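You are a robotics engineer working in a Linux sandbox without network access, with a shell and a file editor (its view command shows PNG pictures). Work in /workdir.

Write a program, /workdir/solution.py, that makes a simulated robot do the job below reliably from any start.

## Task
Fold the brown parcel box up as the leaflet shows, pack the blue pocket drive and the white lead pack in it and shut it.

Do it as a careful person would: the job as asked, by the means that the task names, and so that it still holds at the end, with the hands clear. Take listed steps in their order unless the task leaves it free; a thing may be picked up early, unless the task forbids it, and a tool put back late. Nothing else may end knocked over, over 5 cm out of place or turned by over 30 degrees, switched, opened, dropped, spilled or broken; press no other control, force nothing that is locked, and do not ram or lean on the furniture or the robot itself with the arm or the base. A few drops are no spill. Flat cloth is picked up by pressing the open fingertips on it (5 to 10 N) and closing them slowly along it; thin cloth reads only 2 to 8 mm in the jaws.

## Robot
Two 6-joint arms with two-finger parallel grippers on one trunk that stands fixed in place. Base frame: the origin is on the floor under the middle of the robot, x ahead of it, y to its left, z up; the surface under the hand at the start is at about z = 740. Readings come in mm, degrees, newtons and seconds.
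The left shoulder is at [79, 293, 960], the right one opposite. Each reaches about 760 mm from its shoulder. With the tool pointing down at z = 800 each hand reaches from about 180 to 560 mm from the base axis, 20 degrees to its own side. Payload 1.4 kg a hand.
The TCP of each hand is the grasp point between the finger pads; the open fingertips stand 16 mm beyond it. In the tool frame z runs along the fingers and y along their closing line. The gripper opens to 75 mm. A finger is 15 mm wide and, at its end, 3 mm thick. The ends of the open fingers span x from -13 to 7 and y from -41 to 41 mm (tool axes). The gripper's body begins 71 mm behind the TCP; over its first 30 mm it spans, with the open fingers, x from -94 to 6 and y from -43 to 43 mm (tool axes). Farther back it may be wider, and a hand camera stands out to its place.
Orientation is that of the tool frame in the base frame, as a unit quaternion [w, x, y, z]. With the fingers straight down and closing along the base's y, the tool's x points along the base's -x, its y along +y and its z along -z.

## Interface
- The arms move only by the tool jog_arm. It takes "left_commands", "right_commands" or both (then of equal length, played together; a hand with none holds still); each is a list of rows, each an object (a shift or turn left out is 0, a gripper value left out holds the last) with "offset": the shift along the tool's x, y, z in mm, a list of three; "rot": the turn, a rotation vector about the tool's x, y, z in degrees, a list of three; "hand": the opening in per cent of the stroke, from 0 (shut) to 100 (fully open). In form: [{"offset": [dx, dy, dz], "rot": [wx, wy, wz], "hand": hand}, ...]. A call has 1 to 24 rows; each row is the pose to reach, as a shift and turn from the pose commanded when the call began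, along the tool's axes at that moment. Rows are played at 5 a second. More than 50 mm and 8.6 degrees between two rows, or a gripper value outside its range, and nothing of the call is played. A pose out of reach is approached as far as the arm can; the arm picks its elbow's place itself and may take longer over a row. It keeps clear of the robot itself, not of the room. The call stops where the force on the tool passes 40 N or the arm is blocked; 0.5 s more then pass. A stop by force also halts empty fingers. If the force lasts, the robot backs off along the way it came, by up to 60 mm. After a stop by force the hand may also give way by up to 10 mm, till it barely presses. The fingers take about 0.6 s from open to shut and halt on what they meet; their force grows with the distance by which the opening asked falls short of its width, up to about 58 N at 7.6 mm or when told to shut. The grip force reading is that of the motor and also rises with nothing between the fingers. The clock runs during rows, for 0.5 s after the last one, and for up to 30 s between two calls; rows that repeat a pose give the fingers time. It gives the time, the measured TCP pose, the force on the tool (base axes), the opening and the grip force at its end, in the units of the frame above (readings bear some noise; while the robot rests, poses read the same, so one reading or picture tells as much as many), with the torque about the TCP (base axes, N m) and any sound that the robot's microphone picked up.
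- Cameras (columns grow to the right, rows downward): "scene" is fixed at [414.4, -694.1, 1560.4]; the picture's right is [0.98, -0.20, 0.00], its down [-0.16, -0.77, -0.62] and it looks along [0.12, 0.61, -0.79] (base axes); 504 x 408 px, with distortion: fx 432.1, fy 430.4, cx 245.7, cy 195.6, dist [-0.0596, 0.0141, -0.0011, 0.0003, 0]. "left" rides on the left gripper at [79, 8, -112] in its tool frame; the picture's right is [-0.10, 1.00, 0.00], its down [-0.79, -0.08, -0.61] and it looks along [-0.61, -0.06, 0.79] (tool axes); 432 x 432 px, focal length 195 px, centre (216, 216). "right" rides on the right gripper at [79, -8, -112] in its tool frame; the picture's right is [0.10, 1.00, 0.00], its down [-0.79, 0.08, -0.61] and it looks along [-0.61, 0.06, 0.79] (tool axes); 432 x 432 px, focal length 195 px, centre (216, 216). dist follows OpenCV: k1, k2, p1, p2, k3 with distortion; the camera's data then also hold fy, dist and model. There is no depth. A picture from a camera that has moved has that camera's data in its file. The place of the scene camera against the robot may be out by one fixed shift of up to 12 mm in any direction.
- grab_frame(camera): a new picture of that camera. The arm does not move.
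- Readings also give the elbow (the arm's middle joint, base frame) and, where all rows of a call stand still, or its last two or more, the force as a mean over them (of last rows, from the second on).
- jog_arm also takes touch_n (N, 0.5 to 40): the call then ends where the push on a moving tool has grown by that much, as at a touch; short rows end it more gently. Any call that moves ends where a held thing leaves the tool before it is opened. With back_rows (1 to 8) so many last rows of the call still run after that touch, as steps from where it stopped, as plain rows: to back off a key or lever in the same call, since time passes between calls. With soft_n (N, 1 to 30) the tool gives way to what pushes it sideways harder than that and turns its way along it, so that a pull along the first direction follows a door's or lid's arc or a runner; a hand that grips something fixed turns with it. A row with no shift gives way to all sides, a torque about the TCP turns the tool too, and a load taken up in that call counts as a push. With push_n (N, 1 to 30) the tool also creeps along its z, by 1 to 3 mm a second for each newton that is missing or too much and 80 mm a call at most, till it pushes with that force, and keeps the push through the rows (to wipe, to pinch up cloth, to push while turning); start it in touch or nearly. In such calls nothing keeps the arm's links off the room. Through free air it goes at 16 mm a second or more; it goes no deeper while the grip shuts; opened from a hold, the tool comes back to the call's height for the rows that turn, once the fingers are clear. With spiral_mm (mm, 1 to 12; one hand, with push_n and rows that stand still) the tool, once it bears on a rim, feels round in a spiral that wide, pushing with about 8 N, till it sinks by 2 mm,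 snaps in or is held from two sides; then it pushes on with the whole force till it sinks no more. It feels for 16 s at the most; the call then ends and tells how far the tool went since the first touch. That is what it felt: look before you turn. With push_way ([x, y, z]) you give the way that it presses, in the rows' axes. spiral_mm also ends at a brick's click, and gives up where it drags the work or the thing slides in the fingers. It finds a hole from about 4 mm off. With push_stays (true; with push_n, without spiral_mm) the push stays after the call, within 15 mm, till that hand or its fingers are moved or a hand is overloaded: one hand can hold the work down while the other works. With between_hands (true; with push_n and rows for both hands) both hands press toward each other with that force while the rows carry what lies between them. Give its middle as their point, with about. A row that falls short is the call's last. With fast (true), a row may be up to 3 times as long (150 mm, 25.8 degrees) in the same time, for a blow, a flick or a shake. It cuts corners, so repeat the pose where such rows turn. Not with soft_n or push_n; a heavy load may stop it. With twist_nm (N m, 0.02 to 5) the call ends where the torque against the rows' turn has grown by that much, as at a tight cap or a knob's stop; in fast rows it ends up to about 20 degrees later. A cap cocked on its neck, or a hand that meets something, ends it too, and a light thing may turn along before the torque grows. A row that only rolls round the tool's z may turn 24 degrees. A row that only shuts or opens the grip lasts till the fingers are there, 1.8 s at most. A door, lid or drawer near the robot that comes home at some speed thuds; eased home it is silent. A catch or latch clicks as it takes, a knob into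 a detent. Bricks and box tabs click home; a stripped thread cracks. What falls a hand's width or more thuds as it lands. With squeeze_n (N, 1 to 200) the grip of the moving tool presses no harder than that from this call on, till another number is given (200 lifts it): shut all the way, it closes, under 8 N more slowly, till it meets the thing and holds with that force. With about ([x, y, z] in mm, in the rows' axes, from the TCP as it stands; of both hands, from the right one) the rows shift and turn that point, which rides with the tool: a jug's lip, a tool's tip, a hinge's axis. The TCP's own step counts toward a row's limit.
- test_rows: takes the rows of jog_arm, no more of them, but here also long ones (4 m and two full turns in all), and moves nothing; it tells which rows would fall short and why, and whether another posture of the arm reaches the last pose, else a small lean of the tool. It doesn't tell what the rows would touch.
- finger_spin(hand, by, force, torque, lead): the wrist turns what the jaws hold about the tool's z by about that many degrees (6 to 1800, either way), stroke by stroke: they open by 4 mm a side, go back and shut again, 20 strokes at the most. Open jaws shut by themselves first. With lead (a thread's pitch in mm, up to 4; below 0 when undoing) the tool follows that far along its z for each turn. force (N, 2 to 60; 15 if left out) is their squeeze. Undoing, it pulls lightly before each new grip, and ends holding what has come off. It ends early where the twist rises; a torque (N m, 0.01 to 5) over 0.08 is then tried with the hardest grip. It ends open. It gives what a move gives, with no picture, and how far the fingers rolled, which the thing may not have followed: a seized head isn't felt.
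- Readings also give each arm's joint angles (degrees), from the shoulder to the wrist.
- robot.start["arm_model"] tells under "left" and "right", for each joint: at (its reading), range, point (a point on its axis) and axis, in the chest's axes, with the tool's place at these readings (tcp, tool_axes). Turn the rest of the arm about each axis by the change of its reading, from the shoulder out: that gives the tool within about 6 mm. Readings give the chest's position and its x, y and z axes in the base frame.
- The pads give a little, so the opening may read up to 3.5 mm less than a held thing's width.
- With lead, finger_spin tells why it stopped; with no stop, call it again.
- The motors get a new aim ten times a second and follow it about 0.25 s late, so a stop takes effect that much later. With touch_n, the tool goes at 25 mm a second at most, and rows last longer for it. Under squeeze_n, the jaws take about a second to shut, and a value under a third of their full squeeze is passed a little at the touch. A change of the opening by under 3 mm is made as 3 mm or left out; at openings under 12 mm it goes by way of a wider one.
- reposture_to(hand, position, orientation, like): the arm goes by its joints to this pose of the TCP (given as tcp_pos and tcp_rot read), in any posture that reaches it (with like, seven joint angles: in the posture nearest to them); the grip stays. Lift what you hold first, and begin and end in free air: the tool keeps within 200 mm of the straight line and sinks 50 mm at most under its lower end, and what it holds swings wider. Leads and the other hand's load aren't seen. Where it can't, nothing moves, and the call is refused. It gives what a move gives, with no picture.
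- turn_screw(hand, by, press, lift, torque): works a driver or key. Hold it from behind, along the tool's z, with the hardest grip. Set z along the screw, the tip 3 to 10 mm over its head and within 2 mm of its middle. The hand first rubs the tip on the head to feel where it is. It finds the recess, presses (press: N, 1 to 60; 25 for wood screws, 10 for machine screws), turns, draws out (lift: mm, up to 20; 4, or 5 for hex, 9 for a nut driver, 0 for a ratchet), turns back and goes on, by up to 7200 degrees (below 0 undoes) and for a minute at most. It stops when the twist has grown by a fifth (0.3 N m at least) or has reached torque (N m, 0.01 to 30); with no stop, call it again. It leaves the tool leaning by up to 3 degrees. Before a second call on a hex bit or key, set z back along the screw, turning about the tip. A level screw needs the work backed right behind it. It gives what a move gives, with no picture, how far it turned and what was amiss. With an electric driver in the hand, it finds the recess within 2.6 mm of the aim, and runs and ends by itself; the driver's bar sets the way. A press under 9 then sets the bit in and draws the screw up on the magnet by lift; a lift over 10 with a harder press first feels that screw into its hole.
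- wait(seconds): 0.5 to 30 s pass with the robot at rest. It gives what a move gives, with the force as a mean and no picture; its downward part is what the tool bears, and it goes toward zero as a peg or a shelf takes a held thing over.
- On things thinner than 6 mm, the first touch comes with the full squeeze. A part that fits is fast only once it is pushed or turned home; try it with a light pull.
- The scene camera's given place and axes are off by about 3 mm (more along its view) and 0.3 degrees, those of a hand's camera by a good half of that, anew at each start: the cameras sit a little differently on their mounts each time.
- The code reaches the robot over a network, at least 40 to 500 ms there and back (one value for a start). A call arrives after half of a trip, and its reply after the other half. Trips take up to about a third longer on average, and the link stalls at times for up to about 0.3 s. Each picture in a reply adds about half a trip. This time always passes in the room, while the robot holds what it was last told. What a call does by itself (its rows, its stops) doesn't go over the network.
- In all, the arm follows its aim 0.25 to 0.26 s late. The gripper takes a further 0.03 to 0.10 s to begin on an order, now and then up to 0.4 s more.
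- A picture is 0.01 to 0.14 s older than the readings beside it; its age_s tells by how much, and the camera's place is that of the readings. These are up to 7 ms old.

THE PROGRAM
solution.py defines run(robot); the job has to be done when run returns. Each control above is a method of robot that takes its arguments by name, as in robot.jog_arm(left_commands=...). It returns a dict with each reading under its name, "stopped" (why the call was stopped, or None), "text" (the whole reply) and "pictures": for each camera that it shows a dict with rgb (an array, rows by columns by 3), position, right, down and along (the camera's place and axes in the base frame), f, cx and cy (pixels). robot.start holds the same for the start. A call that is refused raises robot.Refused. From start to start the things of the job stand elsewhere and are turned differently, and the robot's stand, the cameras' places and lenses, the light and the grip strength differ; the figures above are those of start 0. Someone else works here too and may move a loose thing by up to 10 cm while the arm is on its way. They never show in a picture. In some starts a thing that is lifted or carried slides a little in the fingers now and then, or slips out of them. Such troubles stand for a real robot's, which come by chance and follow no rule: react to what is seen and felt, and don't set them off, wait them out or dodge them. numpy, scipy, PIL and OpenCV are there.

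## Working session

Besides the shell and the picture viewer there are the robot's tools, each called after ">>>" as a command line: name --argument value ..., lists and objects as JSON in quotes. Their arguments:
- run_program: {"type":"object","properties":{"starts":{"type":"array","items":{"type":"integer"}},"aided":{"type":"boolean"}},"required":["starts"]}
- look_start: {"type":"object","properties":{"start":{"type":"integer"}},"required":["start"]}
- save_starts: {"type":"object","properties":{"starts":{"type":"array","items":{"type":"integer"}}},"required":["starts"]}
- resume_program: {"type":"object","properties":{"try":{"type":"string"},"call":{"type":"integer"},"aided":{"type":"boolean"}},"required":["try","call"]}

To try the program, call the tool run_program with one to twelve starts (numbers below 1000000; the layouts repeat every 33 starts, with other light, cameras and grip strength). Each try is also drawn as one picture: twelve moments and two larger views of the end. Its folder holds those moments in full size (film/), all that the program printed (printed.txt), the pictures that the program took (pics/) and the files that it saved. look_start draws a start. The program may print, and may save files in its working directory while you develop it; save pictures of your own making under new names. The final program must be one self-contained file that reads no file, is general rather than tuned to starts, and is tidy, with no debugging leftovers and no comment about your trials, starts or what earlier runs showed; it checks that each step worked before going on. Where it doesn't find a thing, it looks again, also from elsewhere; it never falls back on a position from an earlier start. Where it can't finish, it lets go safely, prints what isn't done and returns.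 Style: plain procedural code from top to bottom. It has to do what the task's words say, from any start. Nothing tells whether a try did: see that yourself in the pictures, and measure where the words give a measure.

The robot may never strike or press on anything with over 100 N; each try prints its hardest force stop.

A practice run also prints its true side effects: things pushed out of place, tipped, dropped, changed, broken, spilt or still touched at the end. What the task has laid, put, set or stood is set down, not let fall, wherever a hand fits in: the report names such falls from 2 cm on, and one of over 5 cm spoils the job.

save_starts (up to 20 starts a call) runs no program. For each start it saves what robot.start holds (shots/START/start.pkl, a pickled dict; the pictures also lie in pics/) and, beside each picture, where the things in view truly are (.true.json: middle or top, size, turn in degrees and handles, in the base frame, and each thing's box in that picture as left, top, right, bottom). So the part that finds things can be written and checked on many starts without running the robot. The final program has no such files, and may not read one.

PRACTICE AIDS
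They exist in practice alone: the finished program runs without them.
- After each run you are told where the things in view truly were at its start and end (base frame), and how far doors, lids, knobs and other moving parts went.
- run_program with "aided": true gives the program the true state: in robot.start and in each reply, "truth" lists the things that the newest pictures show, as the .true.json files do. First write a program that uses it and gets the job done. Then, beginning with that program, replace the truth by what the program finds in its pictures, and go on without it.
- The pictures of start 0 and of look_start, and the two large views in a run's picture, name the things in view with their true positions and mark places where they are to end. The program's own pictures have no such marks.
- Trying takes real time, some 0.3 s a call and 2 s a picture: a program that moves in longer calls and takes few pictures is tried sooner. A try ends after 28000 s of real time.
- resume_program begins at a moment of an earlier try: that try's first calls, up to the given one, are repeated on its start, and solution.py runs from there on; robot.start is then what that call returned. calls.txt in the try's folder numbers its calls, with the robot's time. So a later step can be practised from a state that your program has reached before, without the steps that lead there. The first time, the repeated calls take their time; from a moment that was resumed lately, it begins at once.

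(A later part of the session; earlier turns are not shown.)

```bash
cd /workdir && cat f/c_vision.py f/e_look.py
```

```text
# ---------------------------------------------------------------- seeing

def new_view(picture):
    """A picture with its camera's pose and a mask for each colour, told apart from the table's own hue."""
    rgb = picture['rgb'].astype(np.float32)
    light = np.log(cv2.GaussianBlur(rgb, (0, 0), 0.7) + 4)
    red, blue, bright = light[..., 0] - light[..., 1], light[..., 2] - light[..., 1], light[..., 1]
    top = (red < -0.25) & (np.abs(blue) < 0.25) & (bright > 4)
    usual = [np.median(part[top]) for part in (red, blue, bright)] if top.sum() > 500 else (-0.36, 0.0, 4.8)
    red, blue, bright = red - usual[0], blue - usual[1], bright - usual[2]
    white = (np.abs(red - 0.33) < 0.17) & (np.abs(blue) < 0.18) & (bright > 0.15)
    green = (blue < -0.17) & (red < 0.3) & (bright > -0.3)
    drive = ((blue > 0.22) & (red < 0.35) & (bright > -1.5)).astype(np.uint8)
    for patch in cv2.findContours(drive, cv2.RETR_EXTERNAL, cv2.CHAIN_APPROX_SIMPLE)[0]:
        cv2.fillConvexPoly(drive, cv2.convexHull(patch), 1)
    shade = np.clip(-bright, 0.2, 1.2)
    brown = (red > 0.42) & (blue < -0.14) & (red - blue > 0.64) & (bright > -1.35)
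    orange = (red > 0.6 + 0.16 * shade) | (blue < -0.4 - 0.35 * shade)
    masks = dict(table=(np.abs(red) < 0.16) & (np.abs(blue) < 0.16) & (bright > -1.1),
                 card=brown & ~orange, floor=brown & (red > 0.8),
                 blue=drive, white=(white | green) & (drive == 0))
    u, _, vt = np.linalg.svd(np.column_stack([picture['right'], picture['down'], picture['along']]))
    lens = {key: picture[key] for key in ('f', 'fy', 'cx', 'cy', 'dist') if key in picture}
    return dict(lens, rgb=rgb, bright=bright, pose=frame(picture['position'], u @ vt),
                **{name: mask.astype(np.float32) for name, mask in masks.items()})


def pixels(view, points):
    """Pixel places of points given in the camera's frame."""
    depth = np.maximum(points[..., 2], 1.0)
    x, y = points[..., 0] / depth, points[..., 1] / depth
    if 'dist' in view:
        k1, k2, p1, p2, k3 = view['dist']
        r = np.minimum(x * x + y * y, 1.5)
        g = 1 + k1 * r + k2 * r**2 + k3 * r**3
        x, y = x * g + 2 * p1 * x * y + p2 * (r + 2 * x * x), y * g + p1 * (r + 2 * y * y) + 2 * p2 * x * y
    return np.stack([view['f'] * x + view['cx'], view.get('fy', view['f']) * y + view['cy']], -1)


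def sample(image, uv):
    """The image's values at rows of pixel places; 0 outside it."""
    if uv.size == 0:
        return np.zeros(uv.shape[:-1] + image.shape[2:], np.float32)
    uv = np.clip(uv, -9, 9999).astype(np.float32)
    return cv2.remap(image, uv[..., 0], uv[..., 1], cv2.INTER_LINEAR, borderMode=cv2.BORDER_CONSTANT)


CELL = 4.0
CORNER = np.array([60.0, -840.0])
CELLS = (220, 360)


def top_view(views, colour, height=0.0):
    """Which cells of the table show that colour in one of the views."""
    cells = CORNER + CELL * lattice(range(CELLS[0]), range(CELLS[1]))
    points = np.column_stack([cells, np.full(len(cells), TABLE + height)]).reshape(*CELLS, 3)
    return np.max([sample(view[colour], pixels(view, at(inv(view['pose']), points))) for view in views], 0)


def find_anywhere(views, thing):
    """The place where the flat thing's shape best matches its colour, seen from above, and how well (to 1)."""
    own, table = top_view(views, thing['colour'], thing['thick']), top_view(views, 'table', thing['thick'])
    offsets = lattice(*[around(360 if thing['angles'] else 80, CELL)] * 2)
    size, best = int(np.sqrt(len(offsets))), (-np.inf, None)
    for heading in range(0, 360 if thing['angles'] else 180, 5):
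        cell = np.clip(offsets @ turn(Z, heading)[:2, :2] * 2 + 700, 0, 1399).astype(int)
        shape = (thing['chart'][cell[:, 1], cell[:, 0]] < 255).astype(np.float32).reshape(size, size)
        ring = cv2.dilate(shape, np.ones((9, 9))) - shape
        shape, ring = shape / shape.sum(), ring / ring.sum()
        score = (cv2.filter2D(own, -1, shape - ring, borderType=cv2.BORDER_CONSTANT)
                 + cv2.filter2D(table, -1, ring - shape, borderType=cv2.BORDER_CONSTANT)) / 2
        peak = np.unravel_index(score.argmax(), CELLS)
        if score[peak] > best[0]:
            best = (score[peak], np.array([*(CORNER + CELL * np.array(peak)), heading]))
    return best[1], best[0]


def outline_in(view, thing, V, frames):
    """The edge points with nothing of the thing behind them: which, where on their panels, pixels and normals."""
    def seen(points):
        return pixels(view, at(V, placed(frames, thing['owner'], points)))

    points, normals = thing['points'], thing['normals']
    middle = seen(points)
    across = unit((seen(points + np.cross(Z, normals)) - middle)[:, ::-1] * (1, -1))
    across *= np.sign(dot(seen(points + normals) - middle, across))[:, None]
    points = points + np.outer(np.sign(dot(seen(points + Z) - middle, across)), Z) * thing['thick'] / 2
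    uv, ahead = seen(points), at(V, placed(frames, thing['owner'], points))
    beside = ahead + np.pad(across, ((0, 0), (0, 1))) * ahead[:, 2:] * 2.5 / view['f']
    clear = cast(thing, frames, inv(V)[:3, 3], beside @ V[:3, :3], range(len(frames)))[1] < 0
    keep = clear & (ahead[:, 2] > 20) & (uv > 6).all(1) & (uv < np.array(view['bright'].shape[::-1]) - 7).all(1)
    return np.nonzero(keep)[0], points[keep], uv[keep], across[keep]


def edges_near(view, colour, uv, across, reach):
    """How many pixels off each point that colour gives way to the background, and whether it does at all."""
    steps = np.arange(-reach - 3, reach + 3.01, 0.5)
    line = uv[:, None] + steps[:, None] * across[:, None]
    own, rgb = sample(view[colour], line), sample(view['rgb'], line)
    beyond = 1 - own if colour == 'card' and reach < 6 else sample(view['table'], line)
    inside = np.maximum(own[:, :-12], own[:, 2:-10])
    outside = np.maximum(beyond[:, 12:], beyond[:, 10:-2])
    hue = rgb - rgb.mean(-1, keepdims=True)
    change = np.linalg.norm(hue[:, 4:-8] - hue[:, 8:-4], axis=-1)
    score = change * (inside > 0.6) * (outside > 0.6) * (1 - 0.5 * np.abs(steps[6:-6]) / reach)
    best, rows = score.argmax(1), np.arange(len(uv))
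    window = hue[rows[:, None], best[:, None] + np.arange(13)]
    first, last = window[:, :3].mean(1, keepdims=True), window[:, -3:].mean(1, keepdims=True)
    share = np.clip(dot(window - last, first - last) / (dot(first - last, first - last) + 1e-6), 0, 1)
    return steps[best] + (share.sum(1) - 0.5) / 2, score[rows, best] > 3


def search_place(views, thing, reach, swing):
    """Shifts the thing to where its outline best parts its colour from the table's, in ever finer steps."""
    frames = panel_frames(thing, thing['angles'])
    while reach > 4:
        step = max(reach / 8, 2.0)
        shifts = lattice(around(reach, step), around(reach, step), around(swing, max(swing / 6, 0.7)))
        poses = on_table(thing['place'] + shifts, thing['flip'])
        score = -np.linalg.norm(shifts * (1, 1, 3), axis=1) / reach
        for view in views:
            which = outline_in(view, thing, inv(view['pose']) @ pose_of(thing), frames)[0][::2]
            V = inv(view['pose']) @ poses
            for side in (1, -1):
                points = thing['points'][which] + side * (step + 1) * thing['normals'][which]
                ahead = placed(frames, thing['owner'][which], points) @ V[:, :3, :3].transpose(0, 2, 1) + V[:, None, :3, 3]
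                score += side * sample(view['table'] + view['floor'] - view[thing['colour']], pixels(view, ahead)).sum(1)
        thing['place'] = thing['place'] + shifts[score.argmax()]
        reach, swing = reach / 5, swing / 4


def search_crease(views, box, name, low, high):
    """Sets a crease to the angle that best explains where card is seen and how its faces are shaded."""
    names = list(box['panels'])
    moving = [names.index(name)]
    moving += [k for k in range(len(names)) if box['panels'][names[k]][0] == name]
    moving += [k for k in range(len(names)) if box['panels'][names[k]][0] in [names[m] for m in moving[1:]]]
    angles, step = np.linspace(low, high, min(21, int(high - low) + 2), retstep=True)
    choices = [panel_frames(box, {**box['angles'], name: angle}) for angle in angles]
    cost = 0.01 * (angles - box['angles'][name])**2
    for view in views:
        row, column = np.nonzero((view['card'] + view['table'] + view['floor'])[::2, ::2])
        card, bright = view['card'][::2, ::2][row, column] > 0, view['bright'][::2, ::2][row, column]
        C = inv(pose_of(box)) @ view['pose']
        rays = np.column_stack([2 * column - view['cx'], 2 * row - view['cy'], 0 * row + view['f']]) @ C[:3, :3].T
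        near = np.max([cast(box, frames, C[:3, 3], rays, moving)[1] for frames in choices[::2]], 0) >= 0
        rays, card, bright = rays[near], card[near], bright[near]
        behind, fixed = cast(box, choices[0], C[:3, 3], rays, set(range(len(names))) - set(moving))
        for i, frames in enumerate(choices):
            depth, face = cast(box, frames, C[:3, 3], rays, moving)
            face = np.where(depth < behind, face, fixed) + 1
            shade = np.bincount(face, bright * card) / (np.bincount(face, card) + 1e-6)
            unlike = np.minimum(((bright - shade[face]) / 0.4)**2, 0.7)
            cost[i] += np.where(card == (face > 0), unlike * card, 1.0).sum()
    box['angles'][name] = angles[cost.argmin()]
    if step > 1.5:
        search_crease(views, box, name, box['angles'][name] - step, box['angles'][name] + step)


def fit_outline(views, thing, reaches, loose=None, place_spread=20.0, camera_spread=(0.12, 0.6)):
    """Fits the thing's place, the loose creases (name: spread) and the cameras' errors to the edges in the views.

    Gives the share of the outline that lies where it should, the thing's pose in each camera, and the slopes."""
    names = list(loose or {})
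    n = 3 + len(names)
    spread = np.concatenate([np.array([1, 1, 0.4]) * place_spread, [loose[name] for name in names],
                             np.tile(np.repeat(camera_spread, 3), len(views))])
    place, angles = thing['place'], thing['angles']

    def state(x):
        x = x * spread
        B = on_table(place + x[:3], thing['flip'])
        bent = {**angles, **{name: angles[name] + change for name, change in zip(names, x[3:n])}}
        cameras = [frame(e[3:], turn(e[:3])) @ inv(view['pose']) @ B for view, e in zip(views, x[n:].reshape(-1, 6))]
        return place + x[:3], bent, panel_frames(thing, bent), cameras

    def misfit(x):
        _, _, frames, cameras = state(x)
        errors = [dot(pixels(view, at(V, placed(frames, owner, points))) - found, across)
                  for view, V, (owner, points, found, across) in zip(views, cameras, matches)]
        errors = np.concatenate(errors) / soft
        return np.concatenate([np.sign(errors) * np.sqrt(np.log1p(errors**2)) * soft, x * 0.7])

    x = np.zeros(len(spread))
    for reach in reaches:
        _, _, frames, cameras = state(x)
        matches, soft, right, wrong = [], max(reach / 5, 0.7), 0, 0
        for view, V in zip(views, cameras):
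            which, points, uv, across = outline_in(view, thing, V, frames)
            off, found = edges_near(view, thing['colour'], uv, across, reach)
            matches.append((thing['owner'][which][found], points[found], (uv + off[:, None] * across)[found], across[found]))
            beside = uv[:, None] + np.array([[-3.0], [3.0]]) * across[:, None]
            astray = (sample(view['table'], beside)[:, 0] > 0.5) | (sample(view[thing['colour']], beside)[:, 1] > 0.5)
            right, wrong = right + (found & (np.abs(off) < 2)).sum(), wrong + (astray & ~found).sum()
        result = least_squares(misfit, x, max_nfev=5)
        x = result.x
    thing['place'], thing['angles'], _, cameras = state(x)
    return right / (right + wrong + 5), cameras, result.jac / spread
# ---------------------------------------------------------------- looking

def camera_at(hand, read, fit):
    return true_pose(hand, read, fit) @ S['camera'][hand] @ frame(fit[14:17], turn(fit[11:14]))


def shoot(camera):
    view = new_view(call('grab_frame', camera=camera)['pictures'][camera])
    if camera == 'scene':
        return dict(view, pose=S['camera']['scene'])
    read = view['pose'] @ inv(S['camera'][camera])
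    return dict(view, hand=camera, read=read, pose=camera_at(camera, read, S['fit'][camera]))


def view_from(hand, point, side, height):
    """Takes a picture with the fingers over the point and the camera on that side, or from as near as the arm gets."""
    toward = unit((arm_base(hand) - point) * (1, 1, 0))
    options = [touch((*(point + shift * toward)[:2], TABLE + height), tool_axes(unit(side) + swing * toward, lean), jaws=OPEN)
               for shift in (0, 30, 60, 100, 150, 200, -40, -80) for swing in (0, 0.4, 1, 3) for lean in (22, 10, 32)]
    margins = reach_margin(hand, np.array([option['pose'] for option in options]))
    rise(hand, min(height, free_height()))
    travel(hand, options[np.minimum(margins, 4).argmax()])
    return shoot(hand)


def find_blank():
    """Finds the flat blank with the scene camera, looking again with the arms drawn back where it is not clear."""
    box = S['box']
    for hand in (None,) + HANDS:
        if hand:
            park(hand)
        view = shoot('scene')
        box['place'], match = find_anywhere([view], box)
        if match > 0.4 and fit_outline([view], box, (6, 3, 3))[0] > 0.7:
            return view
    raise Failed('the blank was not found')


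def calibration_poses(hand, count):
    """Poses from which the hand's camera sees the blank, as unlike one another in their joint angles as can be."""
    B, options = pose_of(S['box']), []
    for aim, swing, lean, roll, distance in lattice((-110, 0, 110, 210), range(0, 360, 30), (-20, 0, 20, 35),
                                                    (-30, 0, 30), (210, 260)):
        R = turn(Z, swing) @ turn(X, roll) @ tool_axes(X, lean)
        T = frame(at(B, (0, aim, 0)) - R @ (S['camera'][hand][:3, 3] + distance * unit((-0.15, 0, 1))), R)
        if at(T, (0, 0, TIP))[2] > TABLE + 65 and max(T[0, 3] - 20, at(T, WRIST_IN_TOOL)[0]) < min(B[0, 3] + 40, 500):
            options.append(T)
    options = np.array(options)
    options = options[(reach_margin(hand, options) > 8) & (options[:, 0, 3] > 260)]
    q = joints_for(hand, options)[0] * (2, 1, 1, 1, 1.5, 0.6)
    chosen = [np.linalg.norm(q - q.mean(0), axis=1).argmin()]
    while len(chosen) < count:
        chosen.append(np.linalg.norm(q[:, None] - q[chosen], axis=2).min(1).argmax())
    chosen[1:] = sorted(chosen[1:], key=lambda k: q[k, 5])
    return [touch(at(T, (-3, 0, TIP)), T[:3, :3], jaws=OPEN) for T in options[chosen]]


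def sight_blank(view, rough):
    """The blank's pose as the camera sees it, with the weights of its six parts; None where it is not seen well."""
    blank = dict(S['box'])
    search_place([view], blank, 80 if rough else 24, 12 if rough else 4)
    match, (V,), slopes = fit_outline([view], blank, (16, 10, 6, 3, 3) if rough else (8, 4, 3), None, 0.01, (5, 15))
    slopes = slopes[:, 3:]
    if match < 0.8 or len(slopes) < 60:
        return None
    spread, axes = np.linalg.eigh(np.linalg.inv(slopes.T @ slopes) * 0.25 + np.diag([0.1**2] * 3 + [0.5**2] * 3))
    return dict(hand=view['hand'], read=view['read'], V=V, weights=(axes / np.sqrt(spread)).T)


def fit_arms(sightings, rough_place):
    """Fits both arms' errors and the blank's place to all sightings of it; gives how badly each one fits."""
    spread = np.concatenate([ARM_SPREAD, ARM_SPREAD, (8, 8, 0.5)])
    mean = np.concatenate([ARM_MEAN, ARM_MEAN, rough_place])

    def parts(x):
        values = mean + x * spread
        return dict(left=values[:17], right=values[17:34]), values[34:]

    def misfit(x):
        fits, place = parts(x)
        errors = []
        for one in sightings:
            E = inv(camera_at(one['hand'], one['read'], fits[one['hand']])) @ on_table(place) @ inv(one['V'])
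            errors.append(one['weights'] @ np.concatenate([turn_vector(E[:3, :3]), E[:3, 3]]))
        return np.concatenate(errors + [x])

    start = (np.concatenate([S['fit']['left'], S['fit']['right'], S['box']['place']]) - mean) / spread
    result = least_squares(misfit, least_squares(misfit, start, max_nfev=3).x, loss='soft_l1', f_scale=2, max_nfev=8)
    S['fit'], S['box']['place'] = parts(result.x)
    return np.linalg.norm(result.fun[:6 * len(sightings)].reshape(-1, 6), axis=1)


def calibrate():
    """Learns where the hands truly are from pictures of the flat blank, which must lie still meanwhile."""
    box, sightings = S['box'], []
    find_blank()
    rough_place = box['place']
    for hand in HANDS[::-1]:
        park(other(hand))
        for waypoint in calibration_poses(hand, 8):
            travel(hand, waypoint)
            known = sum(one['hand'] == hand for one in sightings)
            S['views'].append(shoot(hand))
            sighting = sight_blank(S['views'][-1], known < 3)
            if sighting:
                sightings.append(sighting)
                misfits = fit_arms(sightings, rough_place)
        park(hand)
        if sum(one['hand'] == hand for one in sightings) < 5:
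            raise Failed(f'the {hand} camera saw too little of the blank')
    blank, view = dict(box, place=rough_place), shoot('scene')
    if fit_outline([view], blank, (6, 3))[0] < 0.6 or np.abs(blank['place'] - rough_place).max() > 4 or misfits.max() > 12:
        raise Failed('the blank was moved')
    S['camera']['scene'] = on_table(box['place']) @ inv(on_table(blank['place'])) @ S['camera']['scene']
    S['views'].append(dict(view, pose=S['camera']['scene']))
    S['calibrated'] = True


def follow_box(views, creases, reach):
    """Updates the box's place and those creases (name: least and greatest angle) from the views, if they fit."""
    box = dict(S['box'], angles=dict(S['box']['angles']))
    search_place(views, box, reach, reach / 3)
    fit_outline(views, box, (5,), {name: 8.0 if name in creases else 2.0 for name in box['angles']})
    box['angles'] = dict(S['box']['angles'])
    for name, (low, high) in creases.items():
        search_crease(views, box, name, low, high)
    match = fit_outline(views, box, (4, 3), {name: 3.0 if name in creases else 1.5 for name in box['angles']})[0]
    if match > 0.78:
        S['box']['place'] = box['place']
        S['box']['angles'].update({name: box['angles'][name] for name in creases})
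    return match > 0.78


def view_of_box(hand, y):
    B = pose_of(S['box'])
    return view_from(hand, at(B, (0, y, 0)), B[:3, 1] * (1 if hand == S['back hand'] else -1), free_height())


def look_at_box(spots, creases=None):
    """Looks from the spots (hand: y on the box); where the box is not found, from farther off and all around."""
    creases = creases or {}
    views = [view_of_box(hand, y) for hand, y in spots.items()]
    if follow_box(views, creases, 32):
        return
    for hand in HANDS:
        park(hand)
    B = pose_of(S['box'])
    views = [shoot('scene')] + [view_from(hand, B[:3, 3] + 170 * SIDE[hand] * Y, SIDE[hand] * Y, 200) for hand in HANDS]
    search_place(views, S['box'], 130, 45)
    for hand in HANDS:
        park(hand)
    everything = {name: (angle - 20, angle + 20) for name, angle in S['box']['angles'].items() if angle > 5}
    if not follow_box(views[1:] + [view_of_box(hand, y) for hand, y in spots.items()], {**everything, **creases}, 32):
        raise Failed('the box was not made out')


SURVEY = [('left', (420, 330)), ('left', (440, 130)), ('right', (420, -130)), ('right', (420, -400))]


def survey_view(hand, spot):
    return view_from(hand, np.array([*spot, TABLE]), SIDE[hand] * Y, 200)


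def spot_item(item, views):
    """Takes the item's place from the view that shows it best, if one does."""
    place, match = max((find_anywhere([view], item) for view in views), key=lambda found: found[1])
    item['place'] = place if match > 0.55 else None
    return match > 0.55


def find_item(item):
    """Looks for an item, on the table or on the card, from one spot after another."""
    for hand, spot in SURVEY[:2] + [('left', (520, 200)), ('left', (330, 230)), ('left', (420, 0))] + SURVEY[2:]:
        park(other(hand))
        views = [survey_view(hand, spot), shoot('scene')]
        if spot_item(item, [dict(view, table=view['table'] + view['card']) for view in views]):
            return
    raise Failed(f"the {item['name']} was not found")


def survey():
    """Finds the items, and charts how far each cell is from the table's rim and from what stands on the table."""
    for view in S['views']:
        if 'hand' in view:
            view['pose'] = camera_at(view['hand'], view['read'], S['fit'][view['hand']])
    views = []
    for hand, spot in SURVEY:
        park(other(hand))
        views.append(survey_view(hand, spot))
    free = (top_view(S['views'] + views, 'table') > 0.7).astype(np.uint8)
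    for item in S['items']:
        if not spot_item(item, views[:2] + S['views'][-1:]):
            find_item(item)
    for thing in [S['box']] + S['items']:
        cells = (at(pose_of(thing), thing['points'])[:, :2] - CORNER) / CELL
        for k in range(len(thing['panels'])):
            cv2.fillConvexPoly(free, cv2.convexHull(cells[thing['owner'] == k, ::-1].astype(np.int32)), 1)
    free = cv2.morphologyEx(cv2.morphologyEx(free, cv2.MORPH_CLOSE, np.ones((9, 9))), cv2.MORPH_OPEN, np.ones((9, 9)))
    patches = cv2.connectedComponents(free)[1]
    free = (patches == np.bincount(patches[free > 0]).argmax()).astype(np.uint8)
    in_front = (free.cumsum(0) == 0) & (free.sum(0) > 25)
    for name, inside in (('footing', free), ('room', free | in_front)):
        inward, outward = (cv2.distanceTransform(part, cv2.DIST_L2, 5) for part in (inside, 1 - inside))
        S[name] = (inward - outward) * CELL
    S['views'] = []


def charted(name, points):
    cell = np.clip((points[..., :2] - CORNER) / CELL + 0.5, 0, np.array(CELLS) - 1).astype(int)
    return S[name][cell[..., 0], cell[..., 1]]
```

```bash
cd /workdir && cat f/f_place.py f/h_items.py f/z_run.py f/x_dev.py
```

```text
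# ---------------------------------------------------------------- where the box has to lie

def spread_over(frames, points):
    return points @ frames[:, :3, :3].transpose(0, 2, 1) + frames[:, None, :3, 3]


def gap_to(item, points):
    """How far points in the room are from the item, seen from above."""
    return (np.abs(at(inv(pose_of(item)), points)[..., :2]) - item['half']).max(-1)


def swept_points(job):
    """Points of the box and of the hands during a job (hand: waypoints), in the box's frame."""
    points = [points_of(S['box'])]
    for path in job.values():
        for waypoint in path[::3] + path[-1:]:
            tips = [(0, s * (waypoint['jaws'] / 2 + 5), TIP) for s in MARK]
            points.append(at(waypoint['pose'], np.vstack([TOOL_CORNERS, tips])))
    return np.vstack(points)


def job_margins(places, job, items):
    """For each place of the box, the least margin of a job: in reach, in room, and in table under what is pressed."""
    box = S['box']
    B = on_table(places, box['flip'])
    points = swept_points(job)
    spots = spread_over(B, points)
    pressed = [point['point'] for path in job.values() for point in path if point['push'][2] < -7]
    margins = [(charted('room', spots) + 0.3 * points[:, 2] - 6).min(1) / 3,
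               (charted('footing', spread_over(B, np.array([NONE, 70 * Y]))).min(1) - 45) / 3]
    margins += [(gap_to(item, spots[:, points[:, 2] < 30]) - 8).min(1) / 3 for item in items if not item['floor']]
    if pressed:
        margins.append(charted('footing', spread_over(B, np.array(pressed))).min(1) / 3)
    for hand, path in job.items():
        poses = np.array([point['pose'] for point in path[::3] + path[-1:]]) @ np.diag([1, box['flip'], 1, 1])
        margins.append(reach_margin(hand, B[:, None] @ poses).min(1))
    if len(job) > 1:
        margins.append(15 - np.abs(wrapped(places[:, 2] - 90 - 90 * box['flip'])))
    return np.min(margins, 0)


def place_distance(places, place):
    return np.hypot(np.linalg.norm(places[:, :2] - place[:2], axis=1), 3 * wrapped(places[:, 2] - place[2]))


def square_places(swing):
    return lattice(range(300, 530, 8), range(-300, 110, 12), 90 + 90 * S['box']['flip'] + around(swing, 6))


def choose_home(jobs):
    """The place that best suits all the jobs for two hands; one that is clear of the items if there is such."""
    places = square_places(6)
    places = places[np.abs(places[:, 1]) < 140]
    cost = 0.012 * place_distance(places, np.array([390, -80, 90 + 90 * S['box']['flip']]))
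    for items in (S['items'], []):
        margins = np.array([job_margins(places, job, items) for job in jobs])
        best = (np.minimum(margins, 5).mean(0) + np.minimum(margins.min(0), 5) - cost).argmax()
        if margins[:, best].min() > 3:
            break
    S['home'] = places[best]


def drag(options, shift):
    """Presses with the best of the options (hand, waypoint in the room) and slides what lies under the fingers."""
    def worth(option):
        hand, start = option
        trailing = (at(start['pose'], WRIST_IN_TOOL) - start['point']) @ unit(shift)
        ends = [start, beside(start, shift), beside(start, 70 * Z)]
        return min(reach_margin(hand, np.array([end['pose'] for end in ends])).min(), 6, trailing + 25,
                   charted('footing', np.array([end['point'] for end in ends])).min() / 6)

    hand, start = max(options, key=worth)
    if worth((hand, start)) < 0:
        return None
    park(other(hand))
    rise(hand, free_height())
    travel(hand, beside(start, 70 * Z))
    follow_in_room({hand: [beside(start, z * Z) for z in (10, 2)]}, 20)
    path = [beside(start, 2 * Z)] * 2 + [beside(start, shift + 2 * Z)]
    follow_in_room({hand: path}, 12, push_n=5, push_way=(start['pose'][:3, :3].T @ -Z).tolist())
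    rise(hand, 70)
    return hand


def drag_blank(place):
    B, shift = pose_of(S['box']), np.array([*(place - S['box']['place'])[:2], 0])
    options = [(hand, touch(at(B, (x, y, CARD)), tool_axes(side * B[:3, 1], lean), jaws=OPEN))
               for lean in (0, 20) for x in (0, -35, 35) for y in (40, 0, 110, 190, -50)
               for hand in HANDS[::-1] for side in MARK]
    for share in (1, 0.7, 0.4):
        hand = drag(options, 1.3 * share * shift + 18 * unit(shift))
        if hand:
            S['box']['place'] = S['box']['place'] + share * shift
            return hand
    raise Failed('the blank cannot be reached')


def carry_box(place):
    """Pinches a raised side wall and slides the box by it as far toward the place as the arm reaches."""
    box, options = S['box'], []
    change = np.append((place - box['place'])[:2], wrapped(place[2] - box['place'][2]))
    for share, lean, y, s, out, h in lattice((1, 0.7, 0.4), (0, 20), (0, -25, 25), (1, -1), (1, -1), (1, 0)):
        angle = box['angles']['side' + MARK[s]]
        if angle > 40:
            pinch = touch((s * HALF_X, y, 27), tool_axes(out * Y, lean))
            over = beside(pinch, (30 * s * cos(angle), 0, 0), 38)
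            poses = on_table(box['place'] + np.outer(np.linspace(0, share, 8), change), box['flip'])
            path = [moved(B, beside(pinch, 2 * Z)) for B in poses]
            ends = [[moved(B, beside(over, z * Z)) for z in (60, 0)] for B in poses[[0, -1]]]
            margin = reach_margin(HANDS[int(h)], np.array([point['pose'] for point in path + ends[0] + ends[1]])).min()
            options.append((min(margin, 4) + 3 * share, margin, HANDS[int(h)], share, path, ends))
    _, margin, hand, share, path, ends = max(options, key=lambda option: option[0])
    if margin < 0:
        raise Failed('the box cannot be reached')
    park(other(hand))
    rise(hand, free_height())
    travel(hand, beside(ends[0][0], Z * (free_height() - 100)))
    follow_in_room({hand: ends[0]}, 25)
    follow_in_room({hand: [beside(path[0], -2 * Z)]}, 10, 2, squeeze_n=200)
    follow_in_room({hand: path + [beside(path[-1], -2 * Z)]}, 20)
    box['place'] = box['place'] + share * change
    follow_in_room({hand: [beside(path[-1], -2 * Z, 8), ends[1][1], ends[1][1], ends[1][0]]}, 25)
    return hand


def ready_for(jobs):
    """Moves the box, if need be, to where one of these jobs can be done, and gives that job's number."""
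    box = S['box']
    for moves in range(6):
        here = [job_margins(box['place'][None], job, S['items'])[0] for job in jobs]
        if max(here) >= 1.5:
            break
        walls = max(box['angles']['side+'], box['angles']['side-']) > 40
        places = square_places(30) if walls else lattice(range(290, 530, 8), range(-340, 110, 12), box['place'][2:])
        margins = np.max([job_margins(places, job, S['items']) for job in jobs], 0)
        cost = 0.012 * place_distance(places, S['home']) + 0.006 * place_distance(places, box['place'])
        best = (np.minimum(margins, 6) + 2 * np.minimum(margins, 2.5) - cost).argmax()
        if margins[best] < max(here) + 1 or moves == 5:
            break
        hand = carry_box(places[best]) if walls else drag_blank(places[best])
        look_at_box({hand: 90 * outward(hand)[1]})
    if max(here) < -3:
        raise Failed('there is no place where the hands reach the box')
    return int(np.minimum(here, 2).argmax())


def outward(hand):
    """The way from the box to that hand's side of it, in the box's frame."""
    return Y if hand == S['back hand'] else -Y
# ---------------------------------------------------------------- the items

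def grip_on(item, side, lean):
    """The waypoint that takes the item across its width, in the item's frame."""
    return touch((0, 4 * side, item['floor'] + 5 + lean / 10), tool_axes(side * Y, lean), jaws=2 * item['half'][0] + 16)


def choose_grip(item):
    """The best margin of reach, with the hand, the camera's side and the lean that give it."""
    options = []
    for lean in (20, 28, 10):
        for hand in HANDS:
            for side in MARK:
                grip = moved(pose_of(item), grip_on(item, side, lean))
                poses = np.array([beside(grip, z * Z)['pose'] for z in (0, 80)])
                options.append((min(reach_margin(hand, poses).min(), 5), hand, side, lean))
    return max(options, key=lambda option: option[0])


def follow_item(item, view):
    """Updates the item's place from the view, if it fits; the item may lie on the table or on the card."""
    view = dict(view, table=view['table'] + view['card'])
    for reach in (16, 120):
        trial = dict(item)
        search_place([view], trial, reach, reach / 2)
        if fit_outline([view], trial, (8, 4, 3))[0] > 0.75:
            item['place'] = trial['place']
            return True
    return False


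def look_at_item(item):
    hand = min(HANDS, key=lambda hand: np.linalg.norm(arm_base(hand)[:2] - item['place'][:2]) - 100 * SIDE[hand])
    park(other(hand))
    view = view_from(hand, pose_of(item)[:3, 3] + 20 * SIDE[hand] * Y, SIDE[hand] * Y, free_height())
    if not follow_item(item, view):
        find_item(item)


def pull_nearer(item):
    """Lays a fingertip on an item that no grip reaches and draws it toward the left arm."""
    top = pose_of(item)[:3, 3] + item['thick'] * Z
    way = unit(np.array([330, 230, top[2]]) - top)
    back = unit((arm_base('left') - top) * (1, 1, 0))
    options = [('left', touch(top, turn(np.cross(Z, back), tilt) @ tool_axes(turn(Z, swing) @ back)))
               for tilt in (30, 40, 50, 60) for swing in (90, -90)]
    for distance in (min(130, np.linalg.norm(top[:2] - (330, 230))), 90, 60, 40):
        path = at(pose_of(item), points_of(item))[:, None] + np.outer(np.linspace(0, distance, 6), way)
        if all(gap_to(rest, path).min() > 5 for rest in S['items'] if rest is not item) and drag(options, distance * way):
            item['place'] = item['place'] + 0.9 * distance * way
            return look_at_item(item)
    raise Failed(f"the {item['name']} cannot be reached")


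def within_reach(item):
    for _ in range(4):
        if choose_grip(item)[0] > 2:
            break
        look_at_item(item)
        if choose_grip(item)[0] <= 2:
            pull_nearer(item)
    return choose_grip(item)[1:]


def take(item, hand, side, lean):
    """Comes over the item, looks where it lies now, and takes it."""
    grip = grip_on(item, side, lean)
    park(other(hand))
    rise(hand, free_height())
    for _ in range(3):
        aim = pose_of(item)
        travel(hand, moved(aim, beside(grip, Z * (free_height() - 25), OPEN)))
        if not follow_item(item, shoot(hand)):
            find_item(item)
            raise Failed(f"the {item['name']} lay elsewhere")
        if apart(aim, pose_of(item))[0] < 15:
            break
    grip = moved(pose_of(item), grip)
    if reach_margin(hand, grip['pose']) < 0:
        raise Failed(f"the {item['name']} lay out of that grip's reach")
    follow_in_room({hand: [beside(grip, z * Z) for z in (60, 35, 35, 15, 4, 0)]}, 30)
    follow_in_room({hand: [dict(grip, jaws=0)] * 6}, squeeze_n=25)
    check_grip(item, hand)


def check_grip(item, hand):
    if not -6 < S['reply'][hand + '_finger_gap'] - 2 * item['half'][0] < 3:
        raise Failed(f"the {item['name']} is not in the fingers")


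def item_way(item, hand, grip, goal):
    """Waypoints that carry the gripped item to just over the goal, level, and no higher than what it passes needs."""
    start = pose_of(item)
    spin = bearing(*(goal[:3, :3] @ start[:3, :3].T)[1::-1, 0])
    shares = np.linspace(0, 1, int(np.linalg.norm(goal[:2, 3] - start[:2, 3]) / 20) + 6)
    ways = [[frame(np.append((start + t * (goal - start))[:2, 3], TABLE), turn(Z, t * angle) @ start[:3, :3]) for t in shares]
            for angle in (spin, spin - 360 * np.sign(spin))]
    way = max(ways, key=lambda way: reach_margin(hand, np.array([frame(60 * Z) @ T @ grip['pose'] for T in way])).min())
    own = np.vstack([points_of(item) * (1, 1, 0), at(grip['pose'], TOOL_CORNERS) - 20 * Z])
    others = np.vstack([at(pose_of(thing), points_of(thing)) + thing['thick'] / 2 * Z
                        for thing in [S['box']] + S['items'] if thing is not item])
    heights = []
    for T in way:
        offsets = others - at(T, own)[:, None]
        heights.append(max([18.0, *(offsets[np.linalg.norm(offsets[..., :2], axis=-1) < 35, 2] + 12)]))
    heights = [max(heights[max(k - 1, 0):k + 2]) for k in range(len(way))]
    return [moved(frame(z * Z) @ T, dict(grip, jaws=0, push=1.5 * Z)) for T, z in zip(way, heights)]


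def move_item(item, hand, side, lean, goal):
    """Takes the item and sets it down with its underside's middle at the goal (a frame in the room)."""
    take(item, hand, side, lean)
    grip = grip_on(item, side, lean)
    way = item_way(item, hand, grip, goal)
    end = moved(goal @ frame(-item['floor'] * Z), dict(grip, jaws=0))
    height = way[-1]['point'][2] - end['point'][2]
    S['carrying'] = True
    follow_in_room({hand: way + [beside(end, height * Z)]}, 25)
    check_grip(item, hand)
    follow_in_room({hand: [beside(end, 8 * Z), beside(end, 3 * Z), end, dict(end, push=-2 * Z)]}, 15)
    S['carrying'] = False
    jaws = 2 * item['half'][0] + 7
    follow_in_room({hand: [beside(end, z * Z, jaws) for z in (0, 0, 0, 0, 15, 30, 85)]})
    item['place'] = np.array([*goal[:2, 3], bearing(goal[1, 0], goal[0, 0])])


def set_aside(item, zone):
    """Moves an item that lies in the zone of the work (points in the room) to the nearest free spot outside it."""
    def done():
        return gap_to(item, zone).min() > 14

    def act():
        hand, side, lean = within_reach(item)
        if done():
            return
        places = lattice(range(230, 600, 15), range(60, 440, 15), range(0, 360, 15))
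        frames, grip = on_table(places), grip_on(item, side, lean)
        spots = spread_over(frames, points_of(item) * (1.4, 1.1, 0))
        margins = [reach_margin(hand, frame(z * Z) @ frames @ grip['pose']) for z in (0, 80)]
        margins += [charted('footing', spots).min(1) / 2]
        margins += [(gap_to(rest, spots).min(1) - 15) / 3 for rest in S['items'] if rest is not item]
        busy = np.vstack([zone, at(pose_of(S['box']), points_of(S['box']))])
        margins.append([((np.abs(at(inv(T), busy)[:, :2]) - item['half']).max(1).min() - 20) / 3 for T in frames])
        best = (np.minimum(np.min(margins, 0), 7) - 0.004 * place_distance(places, item['place'])).argmax()
        move_item(item, hand, side, lean, frames[best])

    until(f"Setting the {item['name']} aside", done, act, 4)


def berth(item, s):
    """Where the item is let down in the box: along that side wall, tipped so that the finger clears the wall."""
    return frame((s * (62 - item['half'][0]), 4, CARD + item['half'][0] * sin(8)), turn(Y, -8 * s))


def packed(item):
    corners = at(inv(pose_of(S['box'])) @ pose_of(item), item['points'])
    return np.abs(corners[:, 0]).max() < 73 and -62 < corners[:, 1].min() and corners[:, 1].max() < 72


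def pack_item(item, s):
    box, tried = S['box'], []

    def done():
        if tried:
            hand = tried[-1]
            view = view_of_box(hand, 40 * outward(hand)[1])
            follow_box([view], {}, 16)
            if not follow_item(item, view):
                find_item(item)
            item['floor'] = CARD * (np.abs(at(inv(pose_of(box)), pose_of(item)[:3, 3])[:2]).max() < HALF_Y)
        return packed(item)

    def act():
        hand, side, lean = within_reach(item)
        inside = berth(item, s) @ frame(R=turn(Z, 0 if side * outward(hand)[1] > 0 else 180))
        end = moved(inside, grip_on(item, side, lean))
        ready_for([{hand: [beside(end, 70 * Z), end]}])
        tried.append(hand)
        move_item(item, hand, side, lean, pose_of(box) @ inside @ np.diag([box['flip'], 1, 1, 1]))
        item['floor'] = CARD

    until(f"Packing the {item['name']}", done, act, 5)
# ---------------------------------------------------------------- the job

def begin(robot):
    cameras = {name: new_view(picture)['pose'] for name, picture in robot.start['pictures'].items()}
    poses = {hand: read_pose(robot.start, hand) for hand in HANDS}
    S.clear()
    S.update(robot=robot, reply=robot.start, command=poses, jaws={hand: OPEN for hand in HANDS},
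             fit={hand: ARM_MEAN for hand in HANDS}, camera={hand: inv(poses[hand]) @ cameras[hand] for hand in HANDS},
             box=new_box(), views=[], adrift=set(), clicks=0, carrying=False, calibrated=False,
             items=[new_item('lead pack', 'white', 100, 50, 20), new_item('pocket drive', 'blue', 98, 54, 17)])
    S['camera']['scene'] = cameras['scene']


def look_around():
    until('Calibrating the arms', lambda: S['calibrated'], calibrate, 3)
    survey()
    S['box']['flip'] = 1.0 if cos(S['box']['place'][2]) < 0 else -1.0
    S['front hand'], S['back hand'] = HANDS[::int(S['box']['flip'])]


def clear_the_table():
    jobs = [ear_needs(end, s) for end in MARK for s in MARK] + [front_needs()]
    choose_home(jobs)
    zone = np.vstack([swept_points(job) for job in jobs])
    zone = at(on_table(S['home'], S['box']['flip']), zone[zone[:, 2] < 30])
    for item in sorted(S['items'], key=lambda item: item['place'][0]):
        set_aside(item, zone)


def fold_sides():
    fold_alone('side-', 81.5, 14)
    fold_alone('side+', 81.5, 14)


def fold_ears():
    for end in (-1, 1):
        for s in (1, -1):
            fold_ear(end, s)


def fold_flap_and_wings():
    fold_alone('flap', 44, 10)
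    fold_alone('wing+', 83, 12)
    fold_alone('wing-', 83, 12)


def pack_items():
    for item, s in zip(S['items'], (-1, 1)):
        pack_item(item, s)


STEPS = [look_around, clear_the_table, fold_sides, fold_ears, fold_front, fold_flap_and_wings, raise_back, pack_items, shut_lid]


def run(robot):
    begin(robot)
    for step in STEPS:
        step()
# ---- dev hooks (not part of the final program)
import sys,pickle,time,zlib,base64,traceback,os
np.set_printoptions(suppress=True,linewidth=220,precision=1)
_f=open('out.txt','w');_p=print
def print(*a): _p(*a,file=_f,flush=True)
SHORT={'right side':'side+','left side':'side-','right front ear':'front ear+','left front ear':'front ear-','right back ear':'back ear+','left back ear':'back ear-','front wall':'front','wall top':'top','inner wall':'inner','back wall':'back','lid':'lid','lid flap':'flap','right lid wing':'wing+','left lid wing':'wing-'}
D=dict(looks=[],n=0,calls=[],shots=[],A={},P={},off=np.zeros(3))
def _truth(r):
    for t in r.get('truth') or []:
        if 'now' in t:
            n=SHORT.get(t['name'][17:],t['name'])
            D['A'][n]=t['now']
        elif 'centre' in t: D['P'][t['name']]=np.array([*t['centre'][:2],t['yaw'],t['centre'][2]-740,t.get('tilt',0)])
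def TA():
    sw=str.maketrans('+-','-+') if S['box']['flip']<0 else {}
    return {k.translate(sw):v for k,v in D['A'].items()}
def ab(n): return n.replace('front ear','fe').replace('back ear','be').replace('side','s').replace('wing','w').replace('front','F').replace('inner','I').replace('top','T').replace('back','B').replace('lid','L').replace('flap','fl')
def state_line(only=None): return ' '.join(f'{ab(k)}{v:.0f}' if k[-1] not in '+-' else f'{ab(k)}:{v:.0f}' for k,v in sorted(TA().items()) if abs(v)>1.5 and (only is None or only(k)))
_call=call
def call(name,**a):
    r=_call(name,**a);D['n']+=1;_truth(r)
    if name=='grab_frame':
        D['shots'].append(dict(n=D['n'],cam=a['camera'],pic=r['pictures'][a['camera']],A=TA(),P=dict(D['P']),fit=dict(S['fit']),camera=dict(S['camera']),place=S['box']['place'],angles=dict(S['box']['angles']),flip=S['box']['flip']))
    else:
        fr=sys._getframe(1);who=[]
        while fr:
            if fr.f_code.co_name not in('play','follow','follow_in_room','until','<lambda>','run','<listcomp>','<dictcomp>','_run','w'): who.append(fr.f_code.co_name+':'+str(fr.f_lineno))
            if fr.f_code.co_name=='run': break
            fr=fr.f_back
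        B=pose_of(S['box']) if S['box']['place'] is not None else np.eye(4);tips={}
        for h in HANDS:
            if h+'_commands' in a: tips[h]=(at(inv(B),hand_now(h)['point']),B[:3,:3].T@r[h+'_contact_force'],r[h+'_finger_gap'],r[h+'_grasp_force'])
        odd=[l[:200] for l in r['text'].split('\n') if 'reach' in l or 'stopped' in l or 'heard' in l]
        D['calls'].append(dict(n=D['n'],t=r['time_s'],who=who[:3],tips=tips,A=TA(),P=dict(D['P']),odd=odd,place=S['box']['place']))
        if odd: print('  !!',D['n'],who[:2],odd)
    return r
def perr(thing,name,half=False):
    if name not in D['P']: return ''
    e=thing['place']-D['P'][name][:3]
    e[2]=wrapped(2*(e[2]-90))/2 if half else wrapped(e[2])
    return e
_shoot=shoot
def shoot(c):
    v=_shoot(c);v['n']=D['n'];return v
_follow_box=follow_box
def follow_box(views,creases,reach):
    b=S['box'];D['looks'].append(dict(n=[v['n'] for v in views],creases=dict(creases),reach=reach,place=b['place'],angles=dict(b['angles']),flip=b['flip'],off=D['off'],A=TA(),P=dict(D['P'])))
    ok=_follow_box(views,creases,reach);A=TA()
    print(D['n'],'t%.0f'%S['reply']['time_s'],'look' if ok else 'LOOK FAILED',b['place'].round().astype(int),'err',perr(b,'brown parcel box')-D['off'] if A else '',' '.join(f"{ab(k)}={b['angles'][k]:.0f}({A.get(k,0):.0f})" for k in creases))
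    return ok
_fit_arms=fit_arms
def fit_arms(s,r):
    D['mis']=_fit_arms(s,r);D['sight']=s;return D['mis']
_calibrate=calibrate
def calibrate():
    try: _calibrate()
    finally:
        if D['P']: D['off']=perr(S['box'],'brown parcel box')
        print('calibrated t',S['reply']['time_s'],'off',D['off'],'n',''.join(o['hand'][0] for o in D.get('sight',[])),'mis',D.get('mis',np.zeros(1)).round())
def save_state(k):
    st={key:v for key,v in S.items() if key not in('robot','reply','views')}
    pickle.dump(dict(S=st,k=k,n=D['n'],off=D['off'],t=S['reply']['time_s']),open(f'state{k}.pkl','wb'))
def run(robot):
    RESUME,AT=min(RESUMES,key=lambda r:abs(r[0]-robot.start['time_s']))[1:] if RESUMES else (None,None)
    if RESUME: robot.start=robot.wait(seconds=.5);S.update(robot=robot,reply=robot.start,views=[])
    else: begin(robot)
    _truth(robot.start);k0=0;t0=time.time()
    try:
        if RESUME:
            R=pickle.loads(zlib.decompress(base64.b64decode(RESUME)));S.update(R['S']);S.setdefault('adrift',set());k0=R['k'];D['n']=R['n']+1;D['off']=R['off']
            if AT:
                D['n']=AT[0]+1;S['box']['place']=np.array(AT[1][:3])+D['off'];S['box']['angles'].update({k:v for k,v in AT[2].items() if k in S['box']['angles']});S['box']['place'][2]=S['box']['place'][2]%360 if S['box']['flip']>0 else S['box']['place'][2]
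                S['command']={h:read_pose(robot.start,h) for h in HANDS};S['jaws']={h:min(robot.start[h+'_finger_gap'],75) for h in HANDS}
                if AT[3] is not None: k0=AT[3]
        for k,step in enumerate(STEPS):
            if k<k0: continue
            if k>=STOP: break
            save_state(k);print('==',k,step.__name__,'call',D['n'],'t',S['reply']['time_s'],state_line());step()
        else: k+=1
        save_state(k);print('END t',S['reply']['time_s'],state_line(),{n[:5]:p for n,p in D['P'].items()})
    except Exception:
        e=sys.exc_info()[1];print('FAILED',e if isinstance(e,Failed) else traceback.format_exc()[-900:],state_line())
    print('real',round(time.time()-t0))
    pickle.dump(D['shots'],open('shots.pkl','wb'));pickle.dump(D['calls'],open('calls.pkl','wb'));pickle.dump(D['looks'],open('looks.pkl','wb'))
```

```bash
cd /workdir && cat cl.py mk.py; python3 cl.py 068 458 478; python3 cl.py 068 422 440
```

```text
# cl.py RUNPREFIX n0 n1 : list calls
import sys,glob,pickle,numpy as np
np.set_printoptions(suppress=True,linewidth=220,precision=0)
d=(glob.glob(f"runs/{sys.argv[1]}") or glob.glob(f"runs/{sys.argv[1]}*"))[0];C=pickle.load(open(d+'/calls.pkl','rb'));a,b=int(sys.argv[2]),int(sys.argv[3]);keys=sys.argv[4:] 
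def v(x): return '('+','.join(f'{t:.0f}' for t in x)+')'
for c in C:
    if a<=c['n']<=b:
        print(c['n'],'t%.0f'%c['t'],'<'.join(c['who'][:2]),' '.join(f"{h[0]} tip{v(t[0])} F{v(t[1])} g{t[2]:.0f}/{t[3]:.0f}" for h,t in c['tips'].items()),' '.join(f"{k}={c['A'].get(k,0):.0f}" for k in keys),v(c['P']['brown parcel box']) if 'brown parcel box' in c['P'] else '',*c['odd'])
# mk.py [final] [stop=K] [res=RUNDIR:K[:CALL[:STEP]],...] [extra=NAME]: build solution.py from f/
import sys,glob,pickle,zlib,base64,py_compile,re
a=dict(x.split('=') if '=' in x else (x,1) for x in sys.argv[1:])
parts=[p for p in sorted(glob.glob('/workdir/f/*.py')) if '/x_' not in p]
s='\n\n\n'.join(open(p).read().rstrip() for p in parts)+'\n'
if 'final' not in a:
    RS=[]
    for spec in a['res'].split(',') if 'res' in a else []:
        d,k,*more=spec.split(':');d=(glob.glob(f'/workdir/runs/{d}') or glob.glob(f'/workdir/runs/{d}*'))[0]
        raw=open(f'{d}/state{k}.pkl','rb').read();st=pickle.loads(raw);AT=None;t=st['t'];n=st['n']
        if more:
            n=int(more[0]);c=[c for c in pickle.load(open(d+'/calls.pkl','rb')) if c['n']<=n][-1];t=c['t']
            AT=(n,c['P']['brown parcel box'].tolist(),{k:float(v) for k,v in c['A'].items()},int(more[1]) if more[1:] else None)
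        print('resume',d.split('/')[-1],'call',n,'t',t,[l for l in open(d+'/calls.txt') if l.startswith(f"{n} ")])
        RS.append((t,base64.b64encode(zlib.compress(raw)).decode(),AT))
    s+='\n\n'+open('/workdir/f/x_dev.py').read()+f"\nSTOP={a.get('stop',99)}\nRESUMES={RS!r}\n"
    if 'extra' in a: s+=open(f"/workdir/f/x_{a['extra']}.py").read()
open('/workdir/solution.py','w').write(s);py_compile.compile('/workdir/solution.py',doraise=True)
459 t1024 travel:615<go_to:619 r tip(-73,220,90) F(2,1,0) g75/0  (391,-79,180,1,0)
460 t1027 act:1127<fold_alone:1132 r tip(-74,217,-2) F(0,-0,15) g74/0  (391,-79,180,1,0)
461 t1032 act:1128<fold_alone:1132 r tip(-42,217,2) F(-1,0,20) g28/0  (393,-79,180,2,0)
462 t1035 act:1129<fold_alone:1132 r tip(-74,220,92) F(3,-1,1) g74/0  (394,-80,180,2,0)
463 t1036 rise:635<view_from:703 r tip(-72,221,106) F(-1,-0,-2) g74/0  (394,-80,180,2,0)
464 t1037 anchor:599<travel:606   (394,-80,180,2,0)
465 t1039 travel:615<view_from:704 r tip(-1,260,110) F(-3,1,-1) g74/0  (394,-80,180,2,0)
467 t1042 travel:615<go_to:619 r tip(-64,219,95) F(4,0,1) g69/0  (394,-80,180,2,0)
468 t1045 act:1127<fold_alone:1132 r tip(-65,217,-2) F(1,-1,15) g68/0  (394,-80,180,2,0)
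469 t1047 act:1128<fold_alone:1132 r tip(-58,219,14) F(5,-1,20) g67/0  (395,-81,180,2,0) stopped in row 9 (right hand): the force on the tool passed its limit at 45 N (the readings are from after the stop); the commanded pose is now the measured one
470 t1051 back_off:663<fold_alone:1132 r tip(-29,219,102) F(-0,1,-1) g75/0  (390,-79,177,1,0)
471 t1052 anchor:599<back_off:664   (390,-79,177,1,0)
472 t1053 rise:635<view_from:703 r tip(-28,220,108) F(-0,-0,-1) g75/0  (390,-79,177,1,0)
473 t1055 travel:615<view_from:704 r tip(1,262,111) F(-2,0,0) g75/0  (390,-79,177,1,0)
475 t1058 travel:615<go_to:619 r tip(-65,220,95) F(3,0,0) g72/0  (390,-79,177,1,0)
476 t1061 act:1127<fold_alone:1132 r tip(-66,218,-2) F(3,-1,12) g72/0  (390,-79,177,1,0)
477 t1064 act:1128<fold_alone:1132 r tip(-61,221,15) F(2,-2,16) g65/0  (391,-80,177,2,0) stopped in row 10 (right hand): the force on the tool passed its limit at 47 N (the readings are from after the stop); the commanded pose is now the measured one
478 t1067 back_off:663<fold_alone:1132 r tip(-29,220,103) F(-4,-0,0) g75/0  (387,-79,175,1,0)
423 t947 travel:615<carry_box:1011 r tip(88,1,97) F(-3,-1,-0) g42/0  (424,-88,-170,2,0)
424 t949 carry_box:1012<ready_for:1034 r tip(87,0,28) F(0,1,1) g39/0  (424,-88,-170,2,0)
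425 t950 carry_box:1013<ready_for:1034 r tip(85,1,27) F(3,0,2) g2/53  (423,-87,-170,2,0)
426 t953 carry_box:1014<ready_for:1034 r tip(114,-27,27) F(1,1,1) g2/53  (393,-79,-180,2,0)
427 t956 carry_box:1016<ready_for:1034 r tip(88,0,87) F(3,4,0) g38/0  (393,-79,-180,2,0)
428 t957 rise:635<view_from:703 r tip(89,0,110) F(1,2,-1) g38/0  (393,-79,-180,2,0)
429 t959 travel:615<view_from:704 r tip(0,92,110) F(-3,-1,-0) g75/0  (393,-79,-180,2,0)
431 t962 travel:615<go_to:619 r tip(64,220,94) F(-2,0,-0) g70/0  (393,-79,-180,2,0)
432 t964 act:1127<fold_alone:1132 r tip(68,219,-1) F(-5,0,14) g70/0  (393,-79,-180,2,0)
433 t974 act:1128<fold_alone:1132 r tip(38,219,10) F(-1,-0,22) g38/0  (393,-79,-180,2,0)
434 t979 act:1129<fold_alone:1132 r tip(67,220,33) F(-3,0,-2) g75/0  (392,-80,-180,2,0)
435 t980 act:1129<fold_alone:1132 r tip(70,219,92) F(0,0,-4) g75/0  (392,-80,-180,2,0)
436 t982 rise:635<view_from:703 r tip(73,219,108) F(-0,0,-1) g75/0  (392,-80,-180,2,0)
437 t983 anchor:599<travel:606   (392,-80,-180,2,0)
438 t984 travel:615<view_from:704 r tip(0,261,110) F(4,-1,-1) g75/0  (392,-80,-180,2,0)
440 t986 travel:615<view_from:704 r tip(-1,260,109) F(-2,2,1) g75/0  (392,-80,-180,2,0)
```

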